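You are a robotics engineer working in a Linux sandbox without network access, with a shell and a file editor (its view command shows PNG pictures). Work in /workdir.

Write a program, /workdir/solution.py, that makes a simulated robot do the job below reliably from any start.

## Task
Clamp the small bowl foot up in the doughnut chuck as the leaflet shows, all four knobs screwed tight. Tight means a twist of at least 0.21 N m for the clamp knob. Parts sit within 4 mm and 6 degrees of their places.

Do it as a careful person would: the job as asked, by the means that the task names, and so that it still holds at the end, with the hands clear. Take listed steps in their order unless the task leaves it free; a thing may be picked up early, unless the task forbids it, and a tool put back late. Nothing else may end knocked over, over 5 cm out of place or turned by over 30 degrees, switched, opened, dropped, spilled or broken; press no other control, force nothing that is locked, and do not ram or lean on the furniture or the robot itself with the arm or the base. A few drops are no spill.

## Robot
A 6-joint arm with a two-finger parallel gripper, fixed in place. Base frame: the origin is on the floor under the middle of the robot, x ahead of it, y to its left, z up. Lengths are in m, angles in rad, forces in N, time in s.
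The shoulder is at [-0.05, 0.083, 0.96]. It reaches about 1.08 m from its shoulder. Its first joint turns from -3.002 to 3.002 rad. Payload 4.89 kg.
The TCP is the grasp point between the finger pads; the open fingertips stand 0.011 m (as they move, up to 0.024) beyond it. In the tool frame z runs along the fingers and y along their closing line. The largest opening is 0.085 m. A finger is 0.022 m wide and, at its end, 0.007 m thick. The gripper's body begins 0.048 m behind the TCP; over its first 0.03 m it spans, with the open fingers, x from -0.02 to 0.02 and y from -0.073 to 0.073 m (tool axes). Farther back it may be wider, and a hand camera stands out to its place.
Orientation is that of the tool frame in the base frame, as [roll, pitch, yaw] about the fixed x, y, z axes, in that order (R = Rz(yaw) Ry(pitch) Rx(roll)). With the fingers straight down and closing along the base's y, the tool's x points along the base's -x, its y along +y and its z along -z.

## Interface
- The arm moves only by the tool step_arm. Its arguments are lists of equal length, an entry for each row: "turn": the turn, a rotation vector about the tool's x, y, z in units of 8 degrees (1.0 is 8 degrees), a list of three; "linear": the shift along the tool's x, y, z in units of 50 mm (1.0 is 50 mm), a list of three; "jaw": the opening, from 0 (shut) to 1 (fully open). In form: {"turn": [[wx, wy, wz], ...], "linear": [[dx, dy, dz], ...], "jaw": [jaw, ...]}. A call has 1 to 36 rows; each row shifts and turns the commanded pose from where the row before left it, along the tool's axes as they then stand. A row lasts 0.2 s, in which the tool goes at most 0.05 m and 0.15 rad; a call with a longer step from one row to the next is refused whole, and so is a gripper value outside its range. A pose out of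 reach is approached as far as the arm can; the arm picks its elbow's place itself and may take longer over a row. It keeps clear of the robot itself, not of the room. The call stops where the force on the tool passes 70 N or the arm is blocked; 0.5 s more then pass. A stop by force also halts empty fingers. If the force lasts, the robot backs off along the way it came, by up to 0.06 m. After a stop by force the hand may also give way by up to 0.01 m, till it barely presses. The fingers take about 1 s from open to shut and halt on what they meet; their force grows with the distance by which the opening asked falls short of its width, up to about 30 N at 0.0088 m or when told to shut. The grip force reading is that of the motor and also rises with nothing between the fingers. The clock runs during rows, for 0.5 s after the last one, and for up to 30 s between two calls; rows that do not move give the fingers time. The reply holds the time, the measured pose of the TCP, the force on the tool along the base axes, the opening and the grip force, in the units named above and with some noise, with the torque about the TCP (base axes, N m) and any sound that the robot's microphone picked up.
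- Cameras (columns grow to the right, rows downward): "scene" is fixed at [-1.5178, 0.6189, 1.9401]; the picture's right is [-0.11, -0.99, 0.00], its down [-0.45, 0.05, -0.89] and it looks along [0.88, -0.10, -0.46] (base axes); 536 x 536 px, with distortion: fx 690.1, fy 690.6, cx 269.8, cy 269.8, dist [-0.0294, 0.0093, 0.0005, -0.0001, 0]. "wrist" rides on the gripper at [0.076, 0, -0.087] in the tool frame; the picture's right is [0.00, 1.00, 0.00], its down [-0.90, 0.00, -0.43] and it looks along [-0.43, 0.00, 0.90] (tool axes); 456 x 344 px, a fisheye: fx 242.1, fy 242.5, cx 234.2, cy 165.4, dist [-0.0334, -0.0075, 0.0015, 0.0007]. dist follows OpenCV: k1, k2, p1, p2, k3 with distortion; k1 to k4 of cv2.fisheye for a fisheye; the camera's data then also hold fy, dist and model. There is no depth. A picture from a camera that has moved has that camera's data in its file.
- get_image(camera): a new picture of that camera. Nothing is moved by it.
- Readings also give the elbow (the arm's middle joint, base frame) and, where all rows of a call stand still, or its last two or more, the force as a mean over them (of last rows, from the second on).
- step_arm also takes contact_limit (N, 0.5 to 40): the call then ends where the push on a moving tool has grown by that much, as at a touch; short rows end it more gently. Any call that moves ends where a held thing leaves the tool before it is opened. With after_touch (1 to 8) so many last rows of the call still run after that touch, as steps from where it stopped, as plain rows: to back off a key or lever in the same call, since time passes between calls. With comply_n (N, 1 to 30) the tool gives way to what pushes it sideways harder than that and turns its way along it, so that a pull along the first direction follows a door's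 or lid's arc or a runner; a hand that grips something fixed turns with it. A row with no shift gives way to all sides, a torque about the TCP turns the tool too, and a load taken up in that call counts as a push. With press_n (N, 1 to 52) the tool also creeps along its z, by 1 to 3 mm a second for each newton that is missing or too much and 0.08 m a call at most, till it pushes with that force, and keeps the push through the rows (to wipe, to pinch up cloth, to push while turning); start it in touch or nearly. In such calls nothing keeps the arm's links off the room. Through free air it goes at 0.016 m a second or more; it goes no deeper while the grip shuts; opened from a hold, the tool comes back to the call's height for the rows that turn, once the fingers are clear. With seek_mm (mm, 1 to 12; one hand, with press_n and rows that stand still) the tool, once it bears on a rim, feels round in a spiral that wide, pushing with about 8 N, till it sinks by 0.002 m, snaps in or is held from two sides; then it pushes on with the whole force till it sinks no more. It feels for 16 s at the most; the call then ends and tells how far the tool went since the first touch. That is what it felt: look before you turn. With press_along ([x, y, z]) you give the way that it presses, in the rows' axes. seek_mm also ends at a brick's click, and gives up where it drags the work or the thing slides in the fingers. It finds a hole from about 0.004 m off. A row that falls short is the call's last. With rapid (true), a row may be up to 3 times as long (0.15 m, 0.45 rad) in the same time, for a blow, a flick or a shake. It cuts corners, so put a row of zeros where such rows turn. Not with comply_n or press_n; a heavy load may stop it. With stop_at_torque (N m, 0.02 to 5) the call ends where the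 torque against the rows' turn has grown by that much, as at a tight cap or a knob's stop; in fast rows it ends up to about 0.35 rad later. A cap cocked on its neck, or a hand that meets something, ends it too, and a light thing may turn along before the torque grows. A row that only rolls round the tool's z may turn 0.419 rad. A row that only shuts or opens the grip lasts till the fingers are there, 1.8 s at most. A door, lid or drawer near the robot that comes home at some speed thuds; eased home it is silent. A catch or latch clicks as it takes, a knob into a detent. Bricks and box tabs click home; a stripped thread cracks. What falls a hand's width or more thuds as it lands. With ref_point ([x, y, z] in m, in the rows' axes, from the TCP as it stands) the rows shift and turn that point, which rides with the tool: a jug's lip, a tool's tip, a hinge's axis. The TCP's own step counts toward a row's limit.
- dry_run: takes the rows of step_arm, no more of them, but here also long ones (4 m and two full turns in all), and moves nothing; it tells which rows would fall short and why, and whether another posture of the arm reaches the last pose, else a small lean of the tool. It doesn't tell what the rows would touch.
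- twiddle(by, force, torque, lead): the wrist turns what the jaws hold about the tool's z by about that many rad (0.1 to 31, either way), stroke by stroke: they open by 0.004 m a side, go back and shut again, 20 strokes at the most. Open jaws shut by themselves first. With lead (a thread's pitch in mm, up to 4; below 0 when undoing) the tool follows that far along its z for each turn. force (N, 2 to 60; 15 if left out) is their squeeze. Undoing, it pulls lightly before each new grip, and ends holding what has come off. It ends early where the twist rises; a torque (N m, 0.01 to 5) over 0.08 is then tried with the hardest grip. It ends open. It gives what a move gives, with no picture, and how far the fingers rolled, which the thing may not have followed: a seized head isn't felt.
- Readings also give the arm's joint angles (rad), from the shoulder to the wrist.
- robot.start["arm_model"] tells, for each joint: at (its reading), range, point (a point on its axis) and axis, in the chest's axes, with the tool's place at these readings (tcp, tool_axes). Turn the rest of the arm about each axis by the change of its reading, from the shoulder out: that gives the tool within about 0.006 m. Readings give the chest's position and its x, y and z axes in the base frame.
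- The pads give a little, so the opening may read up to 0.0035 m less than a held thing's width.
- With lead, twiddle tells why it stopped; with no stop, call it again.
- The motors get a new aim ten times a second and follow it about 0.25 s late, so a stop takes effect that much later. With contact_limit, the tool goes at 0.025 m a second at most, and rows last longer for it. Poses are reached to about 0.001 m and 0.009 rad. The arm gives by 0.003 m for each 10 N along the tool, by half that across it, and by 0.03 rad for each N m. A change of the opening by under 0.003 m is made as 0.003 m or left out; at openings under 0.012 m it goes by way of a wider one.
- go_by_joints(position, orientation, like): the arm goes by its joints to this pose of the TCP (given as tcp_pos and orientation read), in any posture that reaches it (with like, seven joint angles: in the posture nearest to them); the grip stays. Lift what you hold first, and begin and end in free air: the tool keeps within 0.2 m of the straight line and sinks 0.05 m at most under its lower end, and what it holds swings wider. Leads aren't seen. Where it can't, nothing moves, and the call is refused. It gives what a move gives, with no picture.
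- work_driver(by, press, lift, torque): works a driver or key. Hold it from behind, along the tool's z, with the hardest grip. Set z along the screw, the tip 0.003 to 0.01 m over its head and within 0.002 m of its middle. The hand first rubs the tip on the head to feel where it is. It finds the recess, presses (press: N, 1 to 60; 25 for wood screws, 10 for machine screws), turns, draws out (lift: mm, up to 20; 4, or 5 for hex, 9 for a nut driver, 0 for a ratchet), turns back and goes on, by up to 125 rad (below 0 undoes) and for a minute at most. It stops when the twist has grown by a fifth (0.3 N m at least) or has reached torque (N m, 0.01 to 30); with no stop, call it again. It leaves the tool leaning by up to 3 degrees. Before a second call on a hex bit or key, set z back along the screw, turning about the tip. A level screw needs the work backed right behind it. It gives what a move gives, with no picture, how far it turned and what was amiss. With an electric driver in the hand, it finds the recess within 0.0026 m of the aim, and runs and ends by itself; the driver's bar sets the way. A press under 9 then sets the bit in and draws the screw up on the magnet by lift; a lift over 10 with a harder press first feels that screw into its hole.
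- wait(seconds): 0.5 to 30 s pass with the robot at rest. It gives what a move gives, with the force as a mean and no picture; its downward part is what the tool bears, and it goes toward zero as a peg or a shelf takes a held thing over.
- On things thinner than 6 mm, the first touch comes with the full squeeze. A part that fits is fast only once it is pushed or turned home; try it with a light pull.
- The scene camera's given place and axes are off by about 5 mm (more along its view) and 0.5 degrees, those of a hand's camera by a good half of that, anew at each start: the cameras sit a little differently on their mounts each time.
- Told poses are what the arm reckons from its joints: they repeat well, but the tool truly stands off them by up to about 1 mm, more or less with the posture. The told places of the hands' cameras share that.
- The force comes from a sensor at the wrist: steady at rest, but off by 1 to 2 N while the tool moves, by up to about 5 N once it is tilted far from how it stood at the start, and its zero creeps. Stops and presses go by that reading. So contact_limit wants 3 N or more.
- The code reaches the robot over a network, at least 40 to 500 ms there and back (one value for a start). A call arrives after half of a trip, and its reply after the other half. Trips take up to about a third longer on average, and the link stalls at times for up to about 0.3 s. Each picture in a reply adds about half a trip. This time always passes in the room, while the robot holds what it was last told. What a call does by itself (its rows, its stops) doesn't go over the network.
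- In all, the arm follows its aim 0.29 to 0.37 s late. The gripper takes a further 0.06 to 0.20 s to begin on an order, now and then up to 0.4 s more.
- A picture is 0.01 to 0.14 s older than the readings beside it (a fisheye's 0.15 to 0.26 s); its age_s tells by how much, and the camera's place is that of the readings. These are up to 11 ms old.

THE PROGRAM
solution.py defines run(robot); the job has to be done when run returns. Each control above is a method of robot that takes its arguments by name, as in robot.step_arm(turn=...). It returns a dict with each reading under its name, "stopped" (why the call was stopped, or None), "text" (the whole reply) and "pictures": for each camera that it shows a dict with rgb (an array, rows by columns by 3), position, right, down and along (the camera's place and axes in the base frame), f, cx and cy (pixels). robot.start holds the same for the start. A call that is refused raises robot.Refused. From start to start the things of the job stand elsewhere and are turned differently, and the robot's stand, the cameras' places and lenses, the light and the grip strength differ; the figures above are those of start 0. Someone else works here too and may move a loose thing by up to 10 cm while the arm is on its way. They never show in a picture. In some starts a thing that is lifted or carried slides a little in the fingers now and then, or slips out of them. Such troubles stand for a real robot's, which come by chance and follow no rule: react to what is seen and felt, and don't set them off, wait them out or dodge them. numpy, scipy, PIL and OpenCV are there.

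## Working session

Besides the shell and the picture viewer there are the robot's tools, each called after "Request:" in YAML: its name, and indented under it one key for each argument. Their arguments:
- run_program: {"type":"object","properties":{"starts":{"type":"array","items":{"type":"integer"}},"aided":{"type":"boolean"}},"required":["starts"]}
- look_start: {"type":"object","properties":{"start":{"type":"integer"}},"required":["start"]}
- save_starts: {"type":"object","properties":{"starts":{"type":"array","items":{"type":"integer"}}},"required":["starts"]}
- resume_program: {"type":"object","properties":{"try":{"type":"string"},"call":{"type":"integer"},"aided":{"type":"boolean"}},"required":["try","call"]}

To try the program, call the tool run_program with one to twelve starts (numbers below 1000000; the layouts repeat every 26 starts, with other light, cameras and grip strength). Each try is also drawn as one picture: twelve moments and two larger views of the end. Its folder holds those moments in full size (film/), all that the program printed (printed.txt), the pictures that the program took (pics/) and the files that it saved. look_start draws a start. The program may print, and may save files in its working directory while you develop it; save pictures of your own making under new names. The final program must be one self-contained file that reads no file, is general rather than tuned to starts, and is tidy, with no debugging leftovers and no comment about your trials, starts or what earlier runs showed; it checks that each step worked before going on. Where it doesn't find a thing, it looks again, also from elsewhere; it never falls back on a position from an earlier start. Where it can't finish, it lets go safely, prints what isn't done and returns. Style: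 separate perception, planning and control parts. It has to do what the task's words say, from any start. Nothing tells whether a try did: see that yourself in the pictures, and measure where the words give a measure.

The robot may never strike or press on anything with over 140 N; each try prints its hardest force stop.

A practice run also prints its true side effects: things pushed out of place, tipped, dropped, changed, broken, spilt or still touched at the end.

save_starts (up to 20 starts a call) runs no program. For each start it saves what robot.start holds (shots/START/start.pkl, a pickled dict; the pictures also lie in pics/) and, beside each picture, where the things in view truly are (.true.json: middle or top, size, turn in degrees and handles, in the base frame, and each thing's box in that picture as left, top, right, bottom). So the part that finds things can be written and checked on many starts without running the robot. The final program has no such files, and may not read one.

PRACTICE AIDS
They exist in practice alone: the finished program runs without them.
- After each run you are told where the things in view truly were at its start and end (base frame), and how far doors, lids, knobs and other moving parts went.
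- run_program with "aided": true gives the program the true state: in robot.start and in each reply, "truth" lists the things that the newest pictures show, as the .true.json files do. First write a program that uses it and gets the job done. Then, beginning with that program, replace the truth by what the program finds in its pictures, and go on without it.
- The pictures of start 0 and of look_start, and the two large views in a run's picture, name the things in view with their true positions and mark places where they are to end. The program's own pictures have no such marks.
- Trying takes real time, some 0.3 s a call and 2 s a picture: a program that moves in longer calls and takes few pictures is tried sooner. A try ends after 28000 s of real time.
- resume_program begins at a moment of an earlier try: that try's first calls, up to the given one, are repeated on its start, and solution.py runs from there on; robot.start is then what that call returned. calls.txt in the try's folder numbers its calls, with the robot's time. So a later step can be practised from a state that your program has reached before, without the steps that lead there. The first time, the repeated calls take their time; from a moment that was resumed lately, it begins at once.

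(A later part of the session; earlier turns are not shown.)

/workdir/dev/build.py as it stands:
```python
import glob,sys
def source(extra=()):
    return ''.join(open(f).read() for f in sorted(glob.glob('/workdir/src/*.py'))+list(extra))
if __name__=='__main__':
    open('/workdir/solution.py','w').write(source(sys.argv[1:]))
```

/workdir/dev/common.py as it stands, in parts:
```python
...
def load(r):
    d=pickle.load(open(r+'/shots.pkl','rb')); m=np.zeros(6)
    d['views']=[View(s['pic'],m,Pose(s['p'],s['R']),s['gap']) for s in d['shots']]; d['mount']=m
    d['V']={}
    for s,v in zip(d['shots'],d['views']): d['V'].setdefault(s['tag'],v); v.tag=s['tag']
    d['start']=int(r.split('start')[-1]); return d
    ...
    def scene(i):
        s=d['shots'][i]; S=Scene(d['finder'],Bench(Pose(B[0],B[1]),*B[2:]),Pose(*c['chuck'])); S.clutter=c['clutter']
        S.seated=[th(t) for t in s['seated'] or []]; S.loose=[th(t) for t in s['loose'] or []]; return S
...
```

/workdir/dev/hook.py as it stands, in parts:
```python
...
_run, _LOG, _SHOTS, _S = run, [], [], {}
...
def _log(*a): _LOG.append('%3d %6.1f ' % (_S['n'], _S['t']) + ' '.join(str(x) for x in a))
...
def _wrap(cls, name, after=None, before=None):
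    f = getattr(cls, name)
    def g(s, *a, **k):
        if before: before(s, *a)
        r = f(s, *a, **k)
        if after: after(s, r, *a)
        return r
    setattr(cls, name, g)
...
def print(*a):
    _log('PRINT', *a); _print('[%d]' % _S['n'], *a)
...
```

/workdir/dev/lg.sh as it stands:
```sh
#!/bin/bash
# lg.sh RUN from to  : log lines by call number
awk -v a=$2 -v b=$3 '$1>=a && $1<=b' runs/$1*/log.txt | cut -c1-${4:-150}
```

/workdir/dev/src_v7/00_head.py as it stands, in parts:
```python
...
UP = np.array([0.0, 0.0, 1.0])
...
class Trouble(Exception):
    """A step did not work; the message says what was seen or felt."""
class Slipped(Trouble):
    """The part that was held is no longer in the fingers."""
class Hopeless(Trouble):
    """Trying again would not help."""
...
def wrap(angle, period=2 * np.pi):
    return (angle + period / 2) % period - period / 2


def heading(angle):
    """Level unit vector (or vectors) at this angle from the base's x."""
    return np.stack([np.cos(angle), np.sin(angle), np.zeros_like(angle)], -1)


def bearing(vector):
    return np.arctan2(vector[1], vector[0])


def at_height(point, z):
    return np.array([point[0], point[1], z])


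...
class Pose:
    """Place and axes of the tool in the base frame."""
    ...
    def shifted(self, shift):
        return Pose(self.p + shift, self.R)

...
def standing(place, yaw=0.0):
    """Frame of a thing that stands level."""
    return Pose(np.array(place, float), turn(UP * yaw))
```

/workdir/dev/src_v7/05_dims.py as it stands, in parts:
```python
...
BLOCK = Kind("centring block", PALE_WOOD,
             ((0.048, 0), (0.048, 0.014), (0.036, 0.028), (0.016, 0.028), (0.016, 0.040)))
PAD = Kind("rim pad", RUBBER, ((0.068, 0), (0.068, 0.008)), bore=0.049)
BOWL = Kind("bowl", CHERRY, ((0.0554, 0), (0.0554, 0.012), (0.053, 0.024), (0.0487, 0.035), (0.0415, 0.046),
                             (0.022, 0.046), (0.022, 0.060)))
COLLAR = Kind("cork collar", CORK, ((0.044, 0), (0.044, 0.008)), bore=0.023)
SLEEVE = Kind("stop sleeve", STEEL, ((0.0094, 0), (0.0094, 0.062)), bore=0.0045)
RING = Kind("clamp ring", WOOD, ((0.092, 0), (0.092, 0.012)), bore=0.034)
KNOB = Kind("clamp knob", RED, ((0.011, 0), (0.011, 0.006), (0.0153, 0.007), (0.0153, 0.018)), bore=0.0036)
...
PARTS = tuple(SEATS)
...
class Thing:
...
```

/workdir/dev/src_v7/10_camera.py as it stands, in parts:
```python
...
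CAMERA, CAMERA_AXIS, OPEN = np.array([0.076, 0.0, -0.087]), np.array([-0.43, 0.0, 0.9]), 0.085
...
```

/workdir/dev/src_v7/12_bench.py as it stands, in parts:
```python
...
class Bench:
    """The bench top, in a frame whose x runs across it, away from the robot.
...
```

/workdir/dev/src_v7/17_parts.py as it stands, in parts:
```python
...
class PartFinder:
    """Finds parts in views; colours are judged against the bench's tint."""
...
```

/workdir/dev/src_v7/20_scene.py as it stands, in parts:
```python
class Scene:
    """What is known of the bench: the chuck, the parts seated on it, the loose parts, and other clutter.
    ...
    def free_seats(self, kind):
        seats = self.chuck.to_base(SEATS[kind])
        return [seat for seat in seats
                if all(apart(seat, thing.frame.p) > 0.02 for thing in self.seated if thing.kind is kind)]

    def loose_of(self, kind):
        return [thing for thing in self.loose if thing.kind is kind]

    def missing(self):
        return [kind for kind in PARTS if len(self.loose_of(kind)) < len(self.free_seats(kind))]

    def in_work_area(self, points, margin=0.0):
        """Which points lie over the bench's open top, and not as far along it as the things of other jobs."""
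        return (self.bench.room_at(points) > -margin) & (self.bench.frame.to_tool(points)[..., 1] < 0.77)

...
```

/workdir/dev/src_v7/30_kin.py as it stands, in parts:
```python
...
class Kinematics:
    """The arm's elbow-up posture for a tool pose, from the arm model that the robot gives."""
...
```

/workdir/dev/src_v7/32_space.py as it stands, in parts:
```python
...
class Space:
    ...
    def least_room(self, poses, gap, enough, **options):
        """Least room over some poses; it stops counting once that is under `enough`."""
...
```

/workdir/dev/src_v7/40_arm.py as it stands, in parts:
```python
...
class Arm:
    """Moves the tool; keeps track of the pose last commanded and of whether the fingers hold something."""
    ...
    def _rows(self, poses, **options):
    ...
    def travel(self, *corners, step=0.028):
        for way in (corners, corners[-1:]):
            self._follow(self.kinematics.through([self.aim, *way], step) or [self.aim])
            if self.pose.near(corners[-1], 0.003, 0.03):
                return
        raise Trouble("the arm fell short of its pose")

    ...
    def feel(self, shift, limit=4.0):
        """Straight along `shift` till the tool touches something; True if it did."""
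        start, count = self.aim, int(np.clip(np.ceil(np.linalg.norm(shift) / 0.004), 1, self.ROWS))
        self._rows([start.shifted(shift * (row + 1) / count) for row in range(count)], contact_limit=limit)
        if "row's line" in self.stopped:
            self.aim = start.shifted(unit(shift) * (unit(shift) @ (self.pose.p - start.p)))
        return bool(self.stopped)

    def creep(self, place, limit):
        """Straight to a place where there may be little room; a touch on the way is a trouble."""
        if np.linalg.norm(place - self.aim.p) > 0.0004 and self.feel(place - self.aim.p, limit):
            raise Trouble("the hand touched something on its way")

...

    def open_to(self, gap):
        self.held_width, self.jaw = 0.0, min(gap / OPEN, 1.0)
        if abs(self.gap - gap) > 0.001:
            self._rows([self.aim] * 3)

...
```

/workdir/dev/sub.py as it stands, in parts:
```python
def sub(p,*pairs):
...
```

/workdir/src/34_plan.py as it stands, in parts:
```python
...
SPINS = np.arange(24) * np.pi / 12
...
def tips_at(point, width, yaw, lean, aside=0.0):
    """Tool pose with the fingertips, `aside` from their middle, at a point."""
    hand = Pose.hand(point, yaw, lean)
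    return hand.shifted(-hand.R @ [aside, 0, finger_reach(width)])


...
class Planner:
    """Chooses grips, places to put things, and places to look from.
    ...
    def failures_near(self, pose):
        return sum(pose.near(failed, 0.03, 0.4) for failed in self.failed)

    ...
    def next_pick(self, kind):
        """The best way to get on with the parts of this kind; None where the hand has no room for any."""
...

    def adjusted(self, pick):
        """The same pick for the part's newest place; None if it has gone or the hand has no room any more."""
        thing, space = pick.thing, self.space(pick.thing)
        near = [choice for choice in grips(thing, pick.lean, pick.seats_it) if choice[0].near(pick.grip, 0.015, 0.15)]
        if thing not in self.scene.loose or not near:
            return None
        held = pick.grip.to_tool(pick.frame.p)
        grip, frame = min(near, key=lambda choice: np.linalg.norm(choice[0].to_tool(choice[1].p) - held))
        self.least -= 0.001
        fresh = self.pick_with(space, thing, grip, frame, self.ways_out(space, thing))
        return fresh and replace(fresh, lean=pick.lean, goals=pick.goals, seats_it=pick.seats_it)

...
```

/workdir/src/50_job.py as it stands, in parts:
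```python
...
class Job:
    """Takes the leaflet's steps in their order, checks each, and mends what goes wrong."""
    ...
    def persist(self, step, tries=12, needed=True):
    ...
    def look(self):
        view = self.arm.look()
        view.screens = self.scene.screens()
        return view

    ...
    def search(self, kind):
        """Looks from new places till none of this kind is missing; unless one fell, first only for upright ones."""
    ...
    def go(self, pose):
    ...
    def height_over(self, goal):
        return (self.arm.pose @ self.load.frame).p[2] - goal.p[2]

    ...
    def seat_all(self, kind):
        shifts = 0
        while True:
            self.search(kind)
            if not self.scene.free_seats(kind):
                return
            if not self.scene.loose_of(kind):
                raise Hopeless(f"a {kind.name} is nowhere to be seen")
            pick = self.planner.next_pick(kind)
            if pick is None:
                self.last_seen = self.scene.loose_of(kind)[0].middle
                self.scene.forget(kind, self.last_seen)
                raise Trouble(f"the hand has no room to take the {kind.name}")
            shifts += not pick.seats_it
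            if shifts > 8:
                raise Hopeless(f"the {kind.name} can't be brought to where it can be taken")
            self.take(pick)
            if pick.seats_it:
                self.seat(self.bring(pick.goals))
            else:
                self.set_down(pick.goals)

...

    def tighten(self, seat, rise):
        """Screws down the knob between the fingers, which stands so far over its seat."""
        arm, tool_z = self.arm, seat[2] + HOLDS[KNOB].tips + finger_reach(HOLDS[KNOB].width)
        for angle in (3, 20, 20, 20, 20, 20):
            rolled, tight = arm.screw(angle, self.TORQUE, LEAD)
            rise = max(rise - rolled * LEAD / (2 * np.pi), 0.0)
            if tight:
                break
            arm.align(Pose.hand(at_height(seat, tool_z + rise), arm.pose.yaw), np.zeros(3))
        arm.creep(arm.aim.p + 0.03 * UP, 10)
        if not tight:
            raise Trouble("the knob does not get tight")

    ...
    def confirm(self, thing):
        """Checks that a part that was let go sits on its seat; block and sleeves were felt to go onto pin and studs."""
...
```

View /workdir/view/f1.png

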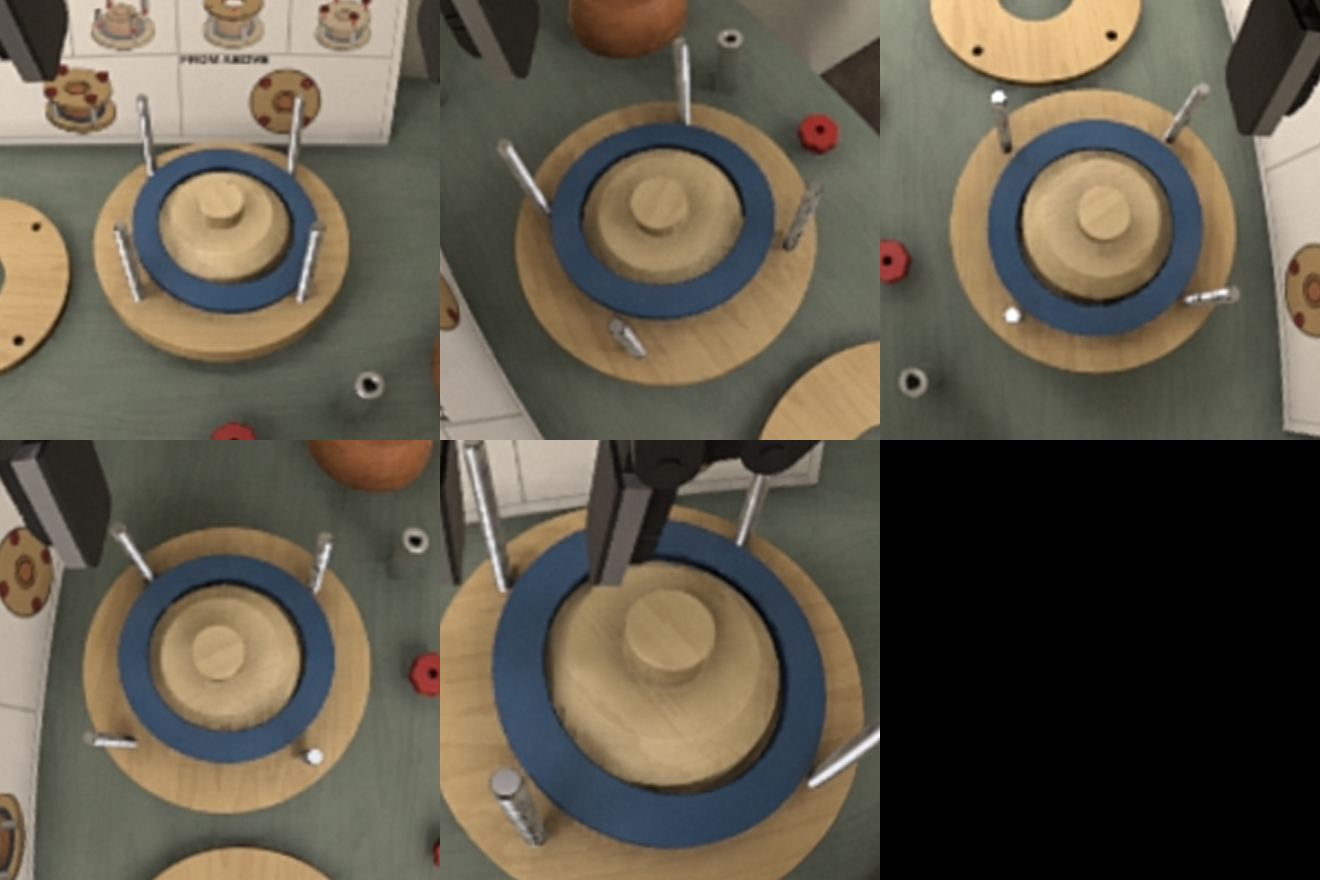

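```bash
cd /workdir && export OMP_NUM_THREADS=1 OPENBLAS_NUM_THREADS=1 && cat > /tmp/ed.py <<'E'
exec(open('dev/sub.py').read())
sub('src/20_scene.py','''    def in_work_area(self''','''    def hanging(self, kind):
        """A pad or collar that has fallen round the block or the bowl's foot, but not down onto its seat."""
        pairs = product(self.loose_of(kind), self.free_seats(kind)) if kind in (PAD, COLLAR) else ()
        return next((thing for thing, seat in pairs if np.linalg.norm(thing.frame.p - seat) < 0.028), None)

    def in_work_area(self''')
sub('src/34_plan.py','''    def adjusted(self, pick):''','''    def plan_nudge(self, thing, seat):
        """A pose with the shut fingertips over the high side of a hanging ring, from which they can draw it home."""
        kind, space = thing.kind, self.space(thing)
        high = bearing(seat - thing.frame.p - 0.05 * thing.frame.R[:, 2])
        for swerve in sorted(wrap(SPINS), key=abs):
            spot = (kind.bore + 0.015) * heading(high + swerve) + kind.height * UP
            for yaw in sorted(high + swerve + SPINS[::6], key=lambda yaw: abs(wrap(yaw - self.scene.bench.yaw))):
                over, home = (tips_at(place + spot, 0.0, yaw, 0.0) for place in (thing.frame.p + 0.035 * UP, seat))
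                poses = [over, over.shifted(-0.03 * UP), home, home.shifted(0.06 * UP)]
                if space.least_room(poses, 0.0, 0.001) >= 0.001 and not self.failures_near(over):
                    return over
        raise Trouble(f"the hand has no room to press the {kind.name} down")

    def adjusted(self, pick):''')
sub('src/40_arm.py','''    def open_to(self, gap):''','''    def wipe(self, shift):
        """Presses down lightly while it draws the fingertips along `shift`, and for a while after."""
        self._rows([self.aim.shifted(shift * min(row / 12, 1)) for row in range(1, 25)], press_n=5)
        self.aim = self.pose

    def open_to(self, gap):''')
sub('src/50_job.py','''            pick = self.planner.next_pick(kind)
''','''            if self.scene.hanging(kind):
                self.nudge_home(self.scene.hanging(kind))
                continue
            pick = self.planner.next_pick(kind)
''','''    def tighten(self, seat, rise):''','''    def nudge_home(self, thing):
        """With no room for a finger inside it, a hanging ring is drawn onto its seat from above."""
        arm, seat = self.arm, self.scene.free_seats(thing.kind)[0]
        self.go(self.planner.plan_nudge(thing, seat))
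        self.scene.loose.remove(thing)
        self.scene.fallen, self.last_seen = thing.kind, seat
        arm.open_to(0.0)
        arm.feel(-0.05 * UP, 3)
        arm.wipe(at_height(seat - thing.frame.p, 0.0))
        arm.creep(at_height(arm.aim.p, seat[2] + 0.09), 15)
        arm.open_to(OPEN)
        self.confirm(Thing(thing.kind, standing(seat)))

    def tighten(self, seat, rise):''')
E
python3 /tmp/ed.py; cat > dev/resume.py <<'E'

def _resume(robot):
    d = pickle.load(open('/workdir/runs/%s/shots.pkl' % _FROM[0], 'rb')); c = d['scene']; B = c['bench']; s = d['shots'][_FROM[1]]
    th = lambda t: Thing(PARTS[t[0]], Pose(t[1], t[2]))
    j = Job.__new__(Job); _S['job'] = j
    j.kinematics = Kinematics(d['model']); j.arm = Arm(robot, j.kinematics); j.arm.mount[:] = d['mount']
    j.scene = S = Scene(PartFinder(c['green']), Bench(Pose(B[0], B[1]), *B[2:]), Pose(*c['chuck'])); S.clutter = c['clutter']
    S.seated = [th(t) for t in s['seated']]; S.loose = [th(t) for t in s['loose']]
    j.planner = Planner(j.kinematics, S); j.load = None; j.last_seen = S.chuck.p; j.overview = [j.look()]
    S.fallen = (S.missing() or [None])[0]
    try:
        for kind in PARTS: j.persist(lambda: j.seat_all(kind), tries=4); print('seated', kind.name); kind is _FROM[2] and 1 / 0
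    except (ZeroDivisionError, Trouble) as t: print('end', t)
_run = _resume
_FROM = ('043_start10414', 14, PAD)
E
python3 dev/build.py dev/hook.py dev/resume.py; sed -n 49,53p runs/043_start10414/calls.txt | cut -c1-100
```

```text
49 119.7 s step_arm
50 122.3 s step_arm
51 122.3 s get_image
52 130.8 s step_arm
53 131.1 s get_image
```

Request:
resume_program:
  try: "043_start10414"
  call: 50
  aided: true

```text
start 10414: the program ran to its end; ended at 235 s after 35 calls; force stops 0; side effects: none; picture: runs/044_start10414/film.png
truly, at the start (base frame, m): centring block middle [0.685, 0.333, 0.76], turned 70.0 degrees; rim pad middle [0.337, 0.803, 0.744], turned 34.0 degrees; small tenoned bowl middle [0.632, 0.184, 0.77], turned -45.0 degrees; cork collar middle [0.223, 0.675, 0.744], turned 96.0 degrees; clamp ring middle [0.379, 0.548, 0.746], turned -41.0 degrees; stop sleeve middle [0.871, 0.235, 0.771], turned 173.0 degrees; stop sleeve middle [0.787, 0.303, 0.771], turned -10.0 degrees; stop sleeve middle [0.528, 0.256, 0.771], turned 34.0 degrees; stop sleeve middle [0.773, 0.23, 0.771], turned -31.0 degrees; clamp knob middle [0.337, 0.375, 0.749], turned -111.0 degrees; clamp knob middle [0.45, 0.299, 0.749], turned -40.0 degrees; clamp knob middle [0.203, 0.515, 0.749], turned -107.0 degrees; clamp knob middle [0.164, 0.79, 0.749], turned 105.0 degrees; doughnut chuck leaflet middle [0.668, 0.586, 0.887], turned -45.0 degrees
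truly, at the end (base frame, m): centring block middle [0.55, 0.411, 0.816], turned 72.0 degrees; rim pad middle [0.551, 0.41, 0.8], turned 34.0 degrees; small tenoned bowl middle [0.632, 0.184, 0.77], turned -45.0 degrees; cork collar middle [0.223, 0.675, 0.744], turned 96.0 degrees; clamp ring middle [0.379, 0.548, 0.746], turned -41.0 degrees; stop sleeve middle [0.871, 0.235, 0.771], turned 173.0 degrees; stop sleeve middle [0.787, 0.303, 0.771], turned -10.0 degrees; stop sleeve middle [0.528, 0.256, 0.771], turned 34.0 degrees; stop sleeve middle [0.773, 0.23, 0.771], turned -31.0 degrees; clamp knob middle [0.337, 0.375, 0.749], turned -111.0 degrees; clamp knob middle [0.45, 0.299, 0.749], turned -40.0 degrees; clamp knob middle [0.203, 0.515, 0.749], turned -107.0 degrees; clamp knob middle [0.164, 0.79, 0.749], turned 105.0 degrees; doughnut chuck leaflet middle [0.668, 0.586, 0.887], turned -45.0 degrees
[1] seated centring block
[35] seated rim pad
[35] end division by zero
calls 35 pics 14 cpu 14
```

```bash
cd /workdir && cut -c1-175 runs/044_start10414/log.txt | tail -32
```

```text
  9  149.2    step 23  [0.3558 0.407  0.9284] gap 0.0853 F [-0.4  0.  -0.5]    
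 10  149.2 LOOK 4 search
 11  157.9    step 35  [0.7425 0.3913 0.9277] gap 0.0853 F [-0.7  0.4 -0.4]    
 12  157.9 LOOK 5 search
 13  163.5    step 19  [0.5454 0.2168 0.9288] gap 0.0853 F [-0.8 -0.7 -1.1]    
 14  163.5 LOOK 6 search
 15  171.1    step 29  [0.3997 0.5344 0.9281] gap 0.0853 F [ 0.  -0.5 -0.1]    
 16  171.1 LOOK 7 search
 17  176.7    step 19  [0.4197 0.2675 0.929 ] gap 0.0853 F [-0.7 -0.1 -1.2]    
 18  176.7 LOOK 8 search
 19  182.7    step 20  [0.6733 0.2615 0.9275] gap 0.0853 F [-0.9 -0.1 -0.3]    
 20  182.7 LOOK 9 search
 21  191.9    step 36  [0.4949 0.4125 1.0224] gap 0.0853 F [-0.9 -0.3 -0.3]    
 22  194.0    step 7  [0.4868 0.419  1.0222] gap 0.0853 F [-0.4  0.2  0.4]    
 23  194.0 LOOK 10 search
 24  202.1    step 36  [0.5382 0.3732 1.0334] gap 0.0853 F [-0.5  0.1 -0.3]    
 25  203.6    step 4  [0.5391 0.3728 1.0334] gap 0.0853 F [ 0.2 -0.1 -0.7]    
 26  203.6 LOOK 11 search
 27  209.9    step 27  [0.4587 0.3031 1.0021] gap 0.0853 F [-0.8 -0.2 -0.7]    
 28  209.9 LOOK 12 search
 28  209.9 LEAD rim pad [-0.035 -0.013  0.101] 4
 28  209.9 TRACES hits 342 share 0.90 tilt 8.6 yaw 158.1 fit-true [-0.9  0.5  0.1] tilt 9 yaw 33.0 [-0.003 -0.004  0.07 ] fill 0.77
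 29  218.1    step 15  [0.5235 0.465  0.8747] gap 0.0853 F [-0.6 -0.3 -0.4]    
 30  220.6    step 3  [0.5235 0.465  0.8748] gap 0.0000 F [-0.4 -0.5 -0.8]    
 31  223.2    step 13 {'contact_limit': 3} [0.5236 0.4658 0.8445] gap 0.0000 F [0.  2.  0.9] in row 10: the force on the tool changed by as much as was asked; t   
 32  228.8    step 24 {'press_n': 5} [0.5223 0.47   0.8278] gap 0.0000 F [-1.5 -0.9  6.7]    
 33  232.5    step 15 {'contact_limit': 15} [0.5229 0.4702 0.8826] gap 0.0000 F [-0.7  0.  -0.6]    
 34  235.0    step 3  [0.5229 0.4702 0.8826] gap 0.0853 F [-1.  -0.1 -0.5]    
 35  235.0 LOOK 13 confirm
 35  235.0 SEATED rim pad off [ 0.7 -1.7 -0.5] hits 65 share 0.96 tilt 0.5 yaw 0.0 fit-true [-0.8 -0.2 -0.5] tilt 0 yaw 34.0
 35  235.0 PRINT seated rim pad
 35  235.0 PRINT end division by zero
```

```bash
cd /workdir && python3 - <<'E'
import glob,re,collections
C=collections.Counter()
for f in sorted(glob.glob('runs/0[234]*/log.txt')):
    L=open(f).read().split('\n')
    if any('INJECTED' in l for l in L): continue
    for i,l in enumerate(L):
        if 'the part left the fingers' in l and 'PRINT' in l:
            j=max(k for k in range(i) if ' TAKE ' in L[k]); seg=L[j:i]
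            kind=re.search(r'TAKE (\D+?) \[',L[j]).group(1); held=sum(' HELD ' in s for s in seg)
            k=max([k for k in range(j,i) if 'left the tool' in L[k]] or [i-1])
            ph='lift' if held==0 else 'carry' if held==1 else 'over seat'
            C[kind,ph]+=1
            if ph=='over seat': print(f[5:-8],kind,L[k][:110])
print(sorted(C.items()))
E
```

```text
032_start118 cork collar  93  218.0    step 13 {'contact_limit': 4} [0.5271 0.4345 0.8873] gap 0.0000 F [ 0.3  0.  -0.2] in row 12: the
042_start7806 cork collar  92  228.6    step 13 {'contact_limit': 4} [0.598  0.3657 0.8876] gap 0.0000 F [-0.1 -0.4  0.4] in row 11: the
043_start10414 rim pad  48  116.2    step 26 {'contact_limit': 4} [0.5085 0.4527 0.8988] gap 0.0000 F [ 0.  -0.5 -0.2] in row 6: the 
[(('bowl', 'carry'), 1), (('bowl', 'lift'), 4), (('centring block', 'carry'), 3), (('centring block', 'lift'), 7), (('clamp ring', 'carry'), 3), (('clamp ring', 'lift'), 4), (('cork collar', 'carry'), 8), (('cork collar', 'lift'), 2), (('cork collar', 'over seat'), 2), (('rim pad', 'carry'), 5), (('rim pad', 'lift'), 7), (('rim pad', 'over seat'), 1), (('stop sleeve', 'carry'), 5), (('stop sleeve', 'lift'), 6)]
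```

```bash
cd /workdir && cat > dev/drop2.py <<'E'

_D2 = dict(done={}, kinds=(PAD, COLLAR, BLOCK, BOWL, RING, SLEEVE), until=KNOB, off=0.009)
def _drop2(s, goal):
    k, arm = s.load.kind, s.arm
    if 'rng' not in _D2: _D2['rng'] = np.random.default_rng(int(arm.robot.start['pictures']['scene']['rgb'].sum()))
    g = _D2['rng']
    if k in _D2['kinds'] and not _D2['done'].get(k):
        _D2['done'][k] = 1
        arm.travel(arm.aim.shifted(g.uniform(0.002, _D2['off']) * heading(g.uniform(0, 7))), step=0.01)
        arm.feel(-UP * g.uniform(0, 0.6) * s.height_over(goal))
        arm.open_to(arm.gap + 0.012); _log('INJECTED', k.name, '%.0f mm up' % (1000 * s.height_over(goal)))
        raise Slipped('injected slip of ' + k.name)
_wrap(Job, 'insert', before=_drop2)
_wrap(Job, 'nudge_home', before=lambda s, t: _log('NUDGE', t.kind.name))
def _until(s, kind):
    if kind is _D2['until']: raise Hopeless('END OF TEST')
_wrap(Job, 'seat_all', before=_until)
E
python3 dev/build.py dev/hook.py dev/drop2.py
```

```text
(no output)
```

Request:
run_program:
  starts: [7802,7809,7813,7820,7822,10400]

```text
start 7802: the program ran to its end; ended at 864 s after 280 calls; force stops 0; side effects: none; picture: runs/045_start7802/film.png
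truly, at the start (base frame, m): centring block middle [0.692, 0.331, 0.76], turned -42.0 degrees; rim pad middle [0.252, 0.806, 0.744], turned -51.0 degrees; small tenoned bowl middle [0.545, 0.266, 0.77], turned 160.0 degrees; cork collar middle [0.12, 0.702, 0.744], turned 25.0 degrees; clamp ring middle [0.42, 0.5, 0.746], turned -133.0 degrees; stop sleeve middle [0.66, 0.12, 0.771], turned 128.0 degrees; stop sleeve middle [0.657, 0.21, 0.771], turned 172.0 degrees; stop sleeve middle [0.76, 0.282, 0.771], turned 163.0 degrees; stop sleeve middle [0.62, 0.182, 0.771], turned -173.0 degrees; clamp knob middle [0.247, 0.612, 0.749], turned -161.0 degrees; clamp knob middle [0.395, 0.326, 0.749], turned -104.0 degrees; clamp knob middle [0.315, 0.642, 0.749], turned 86.0 degrees; clamp knob middle [0.337, 0.386, 0.749], turned 123.0 degrees
truly, at the end (base frame, m): rim pad middle [0.551, 0.411, 0.8], turned -48.0 degrees; small tenoned bowl middle [0.548, 0.411, 0.834], turned 160.0 degrees; cork collar middle [0.547, 0.41, 0.854], turned 27.0 degrees; clamp ring middle [0.551, 0.411, 0.865], turned -135.0 degrees; stop sleeve middle [0.55, 0.332, 0.827], turned 158.0 degrees; stop sleeve middle [0.471, 0.411, 0.827], turned 146.0 degrees; stop sleeve middle [0.551, 0.49, 0.827], turned -163.0 degrees; clamp knob middle [0.247, 0.612, 0.749], turned -161.0 degrees; clamp knob middle [0.395, 0.326, 0.749], turned -104.0 degrees; clamp knob middle [0.315, 0.642, 0.749], turned 86.0 degrees; clamp knob middle [0.337, 0.386, 0.749], turned 123.0 degrees; doughnut chuck leaflet middle [0.678, 0.564, 0.887], turned -45.0 degrees
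[32] Trying again: injected slip of centring block.
[67] Trying again: the part left the fingers.
[94] Trying again: injected slip of rim pad.
[121] Trying again: injected slip of bowl.
[146] Trying again: injected slip of cork collar.
[167] Trying again: the cork collar does not sit on its seat.
[203] Trying again: injected slip of stop sleeve.
[268] Trying again: injected slip of clamp ring.
[279] Stopped: END OF TEST. Not done: clamp knob.
calls 280 pics 67 cpu 81

start 7809: the program ran to its end; ended at 760 s after 296 calls; force stops 0; side effects: none; picture: runs/045_start7809/film.png
truly, at the start (base frame, m): centring block middle [0.459, -0.881, 0.76], turned 168.0 degrees; rim pad middle [0.925, -0.335, 0.744], turned -41.0 degrees; small tenoned bowl middle [0.352, -0.634, 0.77], turned -143.0 degrees; cork collar middle [0.79, -0.161, 0.744], turned -27.0 degrees; clamp ring middle [0.663, -0.466, 0.746], turned -124.0 degrees; stop sleeve middle [0.31, -0.763, 0.771], turned 78.0 degrees; stop sleeve middle [0.57, -0.681, 0.771], turned -48.0 degrees; stop sleeve middle [0.202, -0.744, 0.771], turned 102.0 degrees; stop sleeve middle [0.352, -0.785, 0.771], turned -137.0 degrees; clamp knob middle [0.449, -0.746, 0.749], turned 22.0 degrees; clamp knob middle [0.687, -0.213, 0.749], turned -11.0 degrees; clamp knob middle [0.644, -0.279, 0.749], turned -17.0 degrees; clamp knob middle [0.51, -0.347, 0.749], turned -129.0 degrees
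truly, at the end (base frame, m): rim pad middle [0.517, -0.586, 0.8], turned -27.0 degrees; small tenoned bowl middle [0.518, -0.587, 0.834], turned -145.0 degrees; cork collar middle [0.518, -0.587, 0.854], turned -26.0 degrees; clamp ring middle [0.517, -0.586, 0.864], turned -135.0 degrees; stop sleeve middle [0.517, -0.507, 0.827], turned 147.0 degrees; stop sleeve middle [0.596, -0.586, 0.827], turned -88.0 degrees; clamp knob middle [0.687, -0.213, 0.749], turned -11.0 degrees; clamp knob middle [0.644, -0.279, 0.749], turned -17.0 degrees; clamp knob middle [0.51, -0.347, 0.749], turned -129.0 degrees; doughnut chuck leaflet middle [0.696, -0.694, 0.887], turned -135.0 degrees
[29] Trying again: injected slip of centring block.
[70] Trying again: injected slip of rim pad.
[96] Trying again: injected slip of bowl.
[138] Trying again: injected slip of cork collar.
[176] Trying again: injected slip of stop sleeve.
[268] Trying again: injected slip of clamp ring.
[295] Stopped: END OF TEST. Not done: clamp knob.
calls 296 pics 72 cpu 85

start 7813: the program ran to its end; ended at 961 s after 348 calls; force stops 0; side effects: none; picture: runs/045_start7813/film.png
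truly, at the start (base frame, m): centring block middle [0.87, 0.262, 0.76], turned 78.0 degrees; rim pad middle [0.345, 0.777, 0.744], turned 134.0 degrees; small tenoned bowl middle [0.711, 0.197, 0.77], turned -146.0 degrees; cork collar middle [0.21, 0.677, 0.744], turned 145.0 degrees; clamp ring middle [0.49, 0.539, 0.746], turned -47.0 degrees; stop sleeve middle [0.775, 0.337, 0.771], turned 30.0 degrees; stop sleeve middle [0.6, 0.257, 0.771], turned -45.0 degrees; stop sleeve middle [0.791, 0.08, 0.771], turned -74.0 degrees; stop sleeve middle [0.819, 0.393, 0.771], turned 124.0 degrees; clamp knob middle [0.479, 0.313, 0.749], turned 109.0 degrees; clamp knob middle [0.535, 0.284, 0.749], turned -99.0 degrees; clamp knob middle [0.339, 0.51, 0.749], turned -49.0 degrees; clamp knob middle [0.266, 0.557, 0.749], turned -78.0 degrees
truly, at the end (base frame, m): rim pad middle [0.62, 0.412, 0.8], turned 133.0 degrees; small tenoned bowl middle [0.619, 0.411, 0.834], turned -176.0 degrees; cork collar middle [0.618, 0.41, 0.854], turned 146.0 degrees; clamp ring middle [0.621, 0.411, 0.865], turned 45.0 degrees; stop sleeve middle [0.621, 0.49, 0.827], turned -104.0 degrees; stop sleeve middle [0.621, 0.333, 0.827], turned 30.0 degrees; stop sleeve middle [0.542, 0.411, 0.827], turned 94.0 degrees; clamp knob middle [0.479, 0.313, 0.749], turned 109.0 degrees; clamp knob middle [0.535, 0.284, 0.749], turned -99.0 degrees; clamp knob middle [0.339, 0.51, 0.749], turned -49.0 degrees; clamp knob middle [0.266, 0.557, 0.749], turned -78.0 degrees; doughnut chuck leaflet middle [0.681, 0.644, 0.887], turned -45.0 degrees
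[24] Trying again: the part left the fingers.
[52] Trying again: injected slip of centring block.
[94] Trying again: injected slip of rim pad.
[123] Trying again: injected slip of bowl.
[151] Trying again: injected slip of cork collar.
[187] Trying again: injected slip of stop sleeve.
[294] Trying again: the part left the fingers.
[320] Trying again: injected slip of clamp ring.
[347] Stopped: END OF TEST. Not done: clamp knob.
calls 348 pics 86 cpu 123

start 7820: the program ran to its end; ended at 795 s after 300 calls; force stops 0; side effects: none; picture: runs/045_start7820/film.png
truly, at the start (base frame, m): centring block middle [0.318, -0.796, 0.76], turned -152.0 degrees; rim pad middle [0.769, -0.396, 0.744], turned 163.0 degrees; small tenoned bowl middle [0.221, -0.692, 0.77], turned 147.0 degrees; cork collar middle [0.68, -0.242, 0.744], turned -137.0 degrees; clamp ring middle [0.56, -0.522, 0.746], turned -135.0 degrees; stop sleeve middle [0.081, -0.903, 0.771], turned 174.0 degrees; stop sleeve middle [0.095, -0.845, 0.771], turned -85.0 degrees; stop sleeve middle [0.159, -0.786, 0.771], turned 129.0 degrees; stop sleeve middle [0.223, -0.878, 0.771], turned 171.0 degrees; clamp knob middle [0.281, -0.582, 0.749], turned 16.0 degrees; clamp knob middle [0.393, -0.495, 0.749], turned -16.0 degrees; clamp knob middle [0.399, -0.396, 0.749], turned -155.0 degrees; clamp knob middle [0.602, -0.362, 0.749], turned 156.0 degrees
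truly, at the end (base frame, m): rim pad middle [0.376, -0.656, 0.8], turned 158.0 degrees; small tenoned bowl middle [0.375, -0.655, 0.834], turned 146.0 degrees; cork collar middle [0.376, -0.657, 0.854], turned -141.0 degrees; clamp ring middle [0.377, -0.657, 0.864], turned -135.0 degrees; stop sleeve middle [0.297, -0.657, 0.827], turned -81.0 degrees; stop sleeve middle [0.376, -0.577, 0.827], turned -56.0 degrees; stop sleeve middle [0.455, -0.657, 0.827], turned 3.0 degrees; clamp knob middle [0.516, -0.371, 0.749], turned 16.0 degrees; clamp knob middle [0.393, -0.495, 0.749], turned -16.0 degrees; clamp knob middle [0.399, -0.396, 0.749], turned -155.0 degrees; clamp knob middle [0.602, -0.362, 0.749], turned 156.0 degrees; doughnut chuck leaflet middle [0.555, -0.764, 0.887], turned -135.0 degrees
[41] Trying again: injected slip of centring block.
[85] Trying again: injected slip of rim pad.
[111] Trying again: injected slip of bowl.
[129] Trying again: the fingers shut to 0 mm instead of 23 mm.
[147] Trying again: injected slip of cork collar.
[182] Trying again: injected slip of stop sleeve.
[273] Trying again: injected slip of clamp ring.
[299] Stopped: END OF TEST. Not done: clamp knob.
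calls 300 pics 72 cpu 76

start 7822: the program ran to its end; ended at 839 s after 316 calls; force stops 0; side effects: none; picture: runs/045_start7822/film.png
truly, at the start (base frame, m): centring block middle [0.717, 0.245, 0.76], turned -42.0 degrees; rim pad middle [0.303, 0.739, 0.744], turned -101.0 degrees; small tenoned bowl middle [0.536, 0.219, 0.77], turned 68.0 degrees; cork collar middle [0.155, 0.612, 0.744], turned -43.0 degrees; clamp ring middle [0.451, 0.56, 0.746], turned -45.0 degrees; stop sleeve middle [0.707, 0.096, 0.771], turned -37.0 degrees; stop sleeve middle [0.878, 0.327, 0.771], turned -124.0 degrees; stop sleeve middle [0.802, 0.301, 0.771], turned 51.0 degrees; stop sleeve middle [0.673, 0.149, 0.771], turned 78.0 degrees; clamp knob middle [0.455, 0.352, 0.749], turned 0.0 degrees; clamp knob middle [0.415, 0.399, 0.749], turned 17.0 degrees; clamp knob middle [0.353, 0.473, 0.749], turned 133.0 degrees; clamp knob middle [0.239, 0.539, 0.749], turned -60.0 degrees
truly, at the end (base frame, m): rim pad middle [0.585, 0.376, 0.8], turned -102.0 degrees; small tenoned bowl middle [0.585, 0.376, 0.834], turned 68.0 degrees; cork collar middle [0.585, 0.377, 0.854], turned -42.0 degrees; clamp ring middle [0.586, 0.376, 0.865], turned -45.0 degrees; stop sleeve middle [0.586, 0.454, 0.827], turned -22.0 degrees; stop sleeve middle [0.506, 0.375, 0.827], turned -26.0 degrees; stop sleeve middle [0.585, 0.298, 0.827], turned 68.0 degrees; clamp knob middle [0.297, 0.597, 0.749], turned 60.0 degrees; clamp knob middle [0.415, 0.399, 0.749], turned 17.0 degrees; clamp knob middle [0.353, 0.473, 0.749], turned 133.0 degrees; clamp knob middle [0.239, 0.539, 0.749], turned -60.0 degrees; doughnut chuck leaflet middle [0.685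, 0.569, 0.887], turned -45.0 degrees
[42] Trying again: injected slip of centring block.
[87] Trying again: injected slip of rim pad.
[113] Trying again: injected slip of bowl.
[138] Trying again: injected slip of cork collar.
[173] Trying again: injected slip of stop sleeve.
[288] Trying again: injected slip of clamp ring.
[315] Stopped: END OF TEST. Not done: clamp knob.
calls 316 pics 76 cpu 88

start 10400: the program ran to its end; ended at 880 s after 323 calls; force stops 0; side effects: none; picture: runs/045_start10400/film.png
truly, at the start (base frame, m): centring block middle [0.856, 0.337, 0.76], turned -49.0 degrees; rim pad middle [0.454, 0.782, 0.744], turned 20.0 degrees; small tenoned bowl middle [0.728, 0.265, 0.77], turned -58.0 degrees; cork collar middle [0.357, 0.61, 0.744], turned -126.0 degrees; clamp ring middle [0.569, 0.571, 0.746], turned 41.0 degrees; stop sleeve middle [0.919, 0.242, 0.771], turned -139.0 degrees; stop sleeve middle [0.757, 0.149, 0.771], turned -5.0 degrees; stop sleeve middle [1.031, 0.311, 0.771], turned -166.0 degrees; stop sleeve middle [0.839, 0.163, 0.771], turned -42.0 degrees; clamp knob middle [0.603, 0.301, 0.749], turned -152.0 degrees; clamp knob middle [0.578, 0.387, 0.749], turned 165.0 degrees; clamp knob middle [0.461, 0.482, 0.749], turned 101.0 degrees; clamp knob middle [0.397, 0.513, 0.749], turned -158.0 degrees
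truly, at the end (base frame, m): rim pad middle [0.692, 0.412, 0.8], turned 21.0 degrees; small tenoned bowl middle [0.693, 0.412, 0.834], turned -76.0 degrees; cork collar middle [0.692, 0.413, 0.854], turned -126.0 degrees; clamp ring middle [0.692, 0.412, 0.865], turned 46.0 degrees; stop sleeve middle [0.612, 0.411, 0.827], turned -94.0 degrees; stop sleeve middle [0.691, 0.332, 0.827], turned 10.0 degrees; stop sleeve middle [0.691, 0.49, 0.827], turned 118.0 degrees; clamp knob middle [0.85, 0.23, 0.749], turned -152.0 degrees; clamp knob middle [0.533, 0.421, 0.749], turned 180.0 degrees; clamp knob middle [0.461, 0.482, 0.749], turned 101.0 degrees; clamp knob middle [0.397, 0.513, 0.749], turned -158.0 degrees; doughnut chuck leaflet middle [0.799, 0.59, 0.887], turned -45.0 degrees
[56] Trying again: injected slip of centring block.
[98] Trying again: injected slip of rim pad.
[125] Trying again: injected slip of bowl.
[150] Trying again: injected slip of cork collar.
[185] Trying again: injected slip of stop sleeve.
[311] Trying again: injected slip of clamp ring.
[322] Stopped: END OF TEST. Not done: clamp knob.
calls 323 pics 77 cpu 94
```

```bash
cd /workdir && grep -E "NUDGE|press_n': 5|PRESS" runs/045*/log.txt | cut -c10-150; dev/lg.sh 045_start7802 156 182 150 | grep -v "search"
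```

```text
start10400/log.txt:160  392.7 NUDGE cork collar
start10400/log.txt:164  412.0    step 24 {'press_n': 5} [0.658  0.3992 0.8819] gap 0.0000 F [3.  2.2 3.3]    
start10400/log.txt:170  426.2 PRESS True -1.1
start7802/log.txt:156  459.2 NUDGE cork collar
start7802/log.txt:160  479.5    step 24 {'press_n': 5} [0.5188 0.3899 0.893 ] gap 0.0000 F [-0.8 -2.6  4.4]    
start7802/log.txt:167  512.2 PRESS False 9.0
start7802/log.txt:178  547.1 NUDGE cork collar
start7802/log.txt:182  567.8    step 24 {'press_n': 5} [0.5833 0.4316 0.8891] gap 0.0000 F [2.6 1.3 3.1]    
start7802/log.txt:188  584.1 PRESS True -1.0
start7809/log.txt:148  378.9 NUDGE cork collar
start7809/log.txt:152  397.6    step 24 {'press_n': 5} [ 0.552  -0.5702  0.8858] gap 0.0000 F [0.9 2.2 5.4]    
start7809/log.txt:158  411.7 PRESS True -0.3
start7813/log.txt:161  427.8 NUDGE cork collar
start7813/log.txt:165  446.6    step 24 {'press_n': 5} [0.6553 0.4285 0.8895] gap 0.0000 F [2.2 1.7 4.4]    
start7813/log.txt:171  460.7 PRESS True -0.9
start7820/log.txt:157  397.9 NUDGE cork collar
start7820/log.txt:161  417.0    step 24 {'press_n': 5} [ 0.4135 -0.6622  0.8817] gap 0.0000 F [-2.1  0.7  5. ]    
start7820/log.txt:167  431.1 PRESS True -0.4
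start7822/log.txt:148  373.2 NUDGE cork collar
start7822/log.txt:152  392.4    step 24 {'press_n': 5} [0.546  0.3841 0.8909] gap 0.0000 F [-3.9 -0.2  5.2]    
start7822/log.txt:158  406.5 PRESS True -1.8
156  459.2 LEAD cork collar [-0.007 -0.001  0.129] 4
156  459.2 TRACES hits 314 share 0.82 tilt 15.5 yaw 163.2  [ 0.006 -0.001  0.123] fill 0.92
156  459.2 NUDGE cork collar
157  467.7    step 11  [0.5235 0.393  0.928 ] gap 0.0851 F [ 0.7  0.7 -1. ]    
158  470.6    step 3  [0.5235 0.393  0.9281] gap 0.0000 F [ 0.7  0.4 -1. ]    
159  473.7    step 13 {'contact_limit': 3} [0.5237 0.393  0.8954] gap 0.0000 F [1.  0.7 0. ] in row 11: the force on the tool changed by as much as wa
160  479.5    step 24 {'press_n': 5} [0.5188 0.3899 0.893 ] gap 0.0000 F [-0.8 -2.6  4.4]    
161  483.0    step 12 {'contact_limit': 15} [0.5191 0.3899 0.9372] gap 0.0000 F [ 0.  -0.4 -1.8]    
162  485.6    step 3  [0.5192 0.3899 0.9371] gap 0.0851 F [ 0.1 -0.6 -1.8]    
163  487.7    step 3  [0.5192 0.3899 0.9371] gap 0.0561 F [-0.1 -0.5 -2.1]    
164  489.6    step 4  [0.5511 0.4115 0.9056] gap 0.0561 F [ 0.1 -0.4 -0.6]    
165  491.6    step 9 {'contact_limit': 4.0} [0.5515 0.4116 0.8916] gap 0.0561 F [ 0.6 -0.2 -0.8] in row 6: the force on the tool changed by as much as
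166  509.3    step 2 {'press_n': 8, 'seek_mm': 4} [0.5463 0.4107 0.8909] gap 0.0568 F [-0.5  1.8  5.4]  M [0.04, -0.04, -0.02] ts allow a turn about t
167  512.2    step 9 {'contact_limit': 15} [0.5458 0.4101 0.9224] gap 0.0561 F [ 0.9 -0.3 -0.7]    
167  512.2 PRESS False 9.0
167  512.2 PRINT Trying again: the cork collar does not sit on its seat.
168  515.9    step 13  [0.4744 0.3217 1.0386] gap 0.0561 F [ 0.7 -0.5 -0.9]    
169  517.6    step 3  [0.4739 0.3217 1.0419] gap 0.0561 F [ 0.7 -0.3 -1. ]    
170  519.8    step 3  [0.4739 0.3217 1.0418] gap 0.0851 F [ 0.5 -0.3 -1. ]    
172  529.0    step 31  [0.5234 0.437  1.018 ] gap 0.0851 F [ 0.6 -0.9 -0.7]    
174  538.0    step 36  [0.5578 0.3621 1.0187] gap 0.0851 F [ 0.6 -0.3 -0.5]    
175  540.8    step 9  [0.5599 0.3563 1.0187] gap 0.0851 F [ 0.8 -0.2 -1.1]    
177  547.1    step 23  [0.5305 0.3924 1.0255] gap 0.0851 F [ 0.1 -1.1 -1.2]    
178  547.1 LEAD cork collar [-0.028  0.001  0.129] 4
178  547.1 TRACES hits 308 share 0.76 tilt 18.1 yaw 162.6  [-0.014  0.003  0.123] fill 0.93
178  547.1 NUDGE cork collar
179  556.1    step 12  [0.5719 0.4245 0.9267] gap 0.0851 F [ 0.3 -0.6 -0.6]    
180  558.9    step 3  [0.5719 0.4244 0.9268] gap 0.0000 F [ 0.3 -0.5 -1. ]    
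181  562.0    step 13 {'contact_limit': 3} [0.5718 0.4239 0.8953] gap 0.0000 F [0.4 0.  0.5] in row 11: the force on the tool changed by as much as wa
182  567.8    step 24 {'press_n': 5} [0.5833 0.4316 0.8891] gap 0.0000 F [2.6 1.3 3.1]    
```

```bash
cd /workdir && awk 'length>120{print FILENAME": "FNR}' src/*; rm -rf dev/src_v7 && cp -r src dev/src_v7 && python3 dev/build.py dev/hook.py; df -h /workdir | tail -1
```

```text
/dev/vda        252G  7.0G   75G   9% /
```

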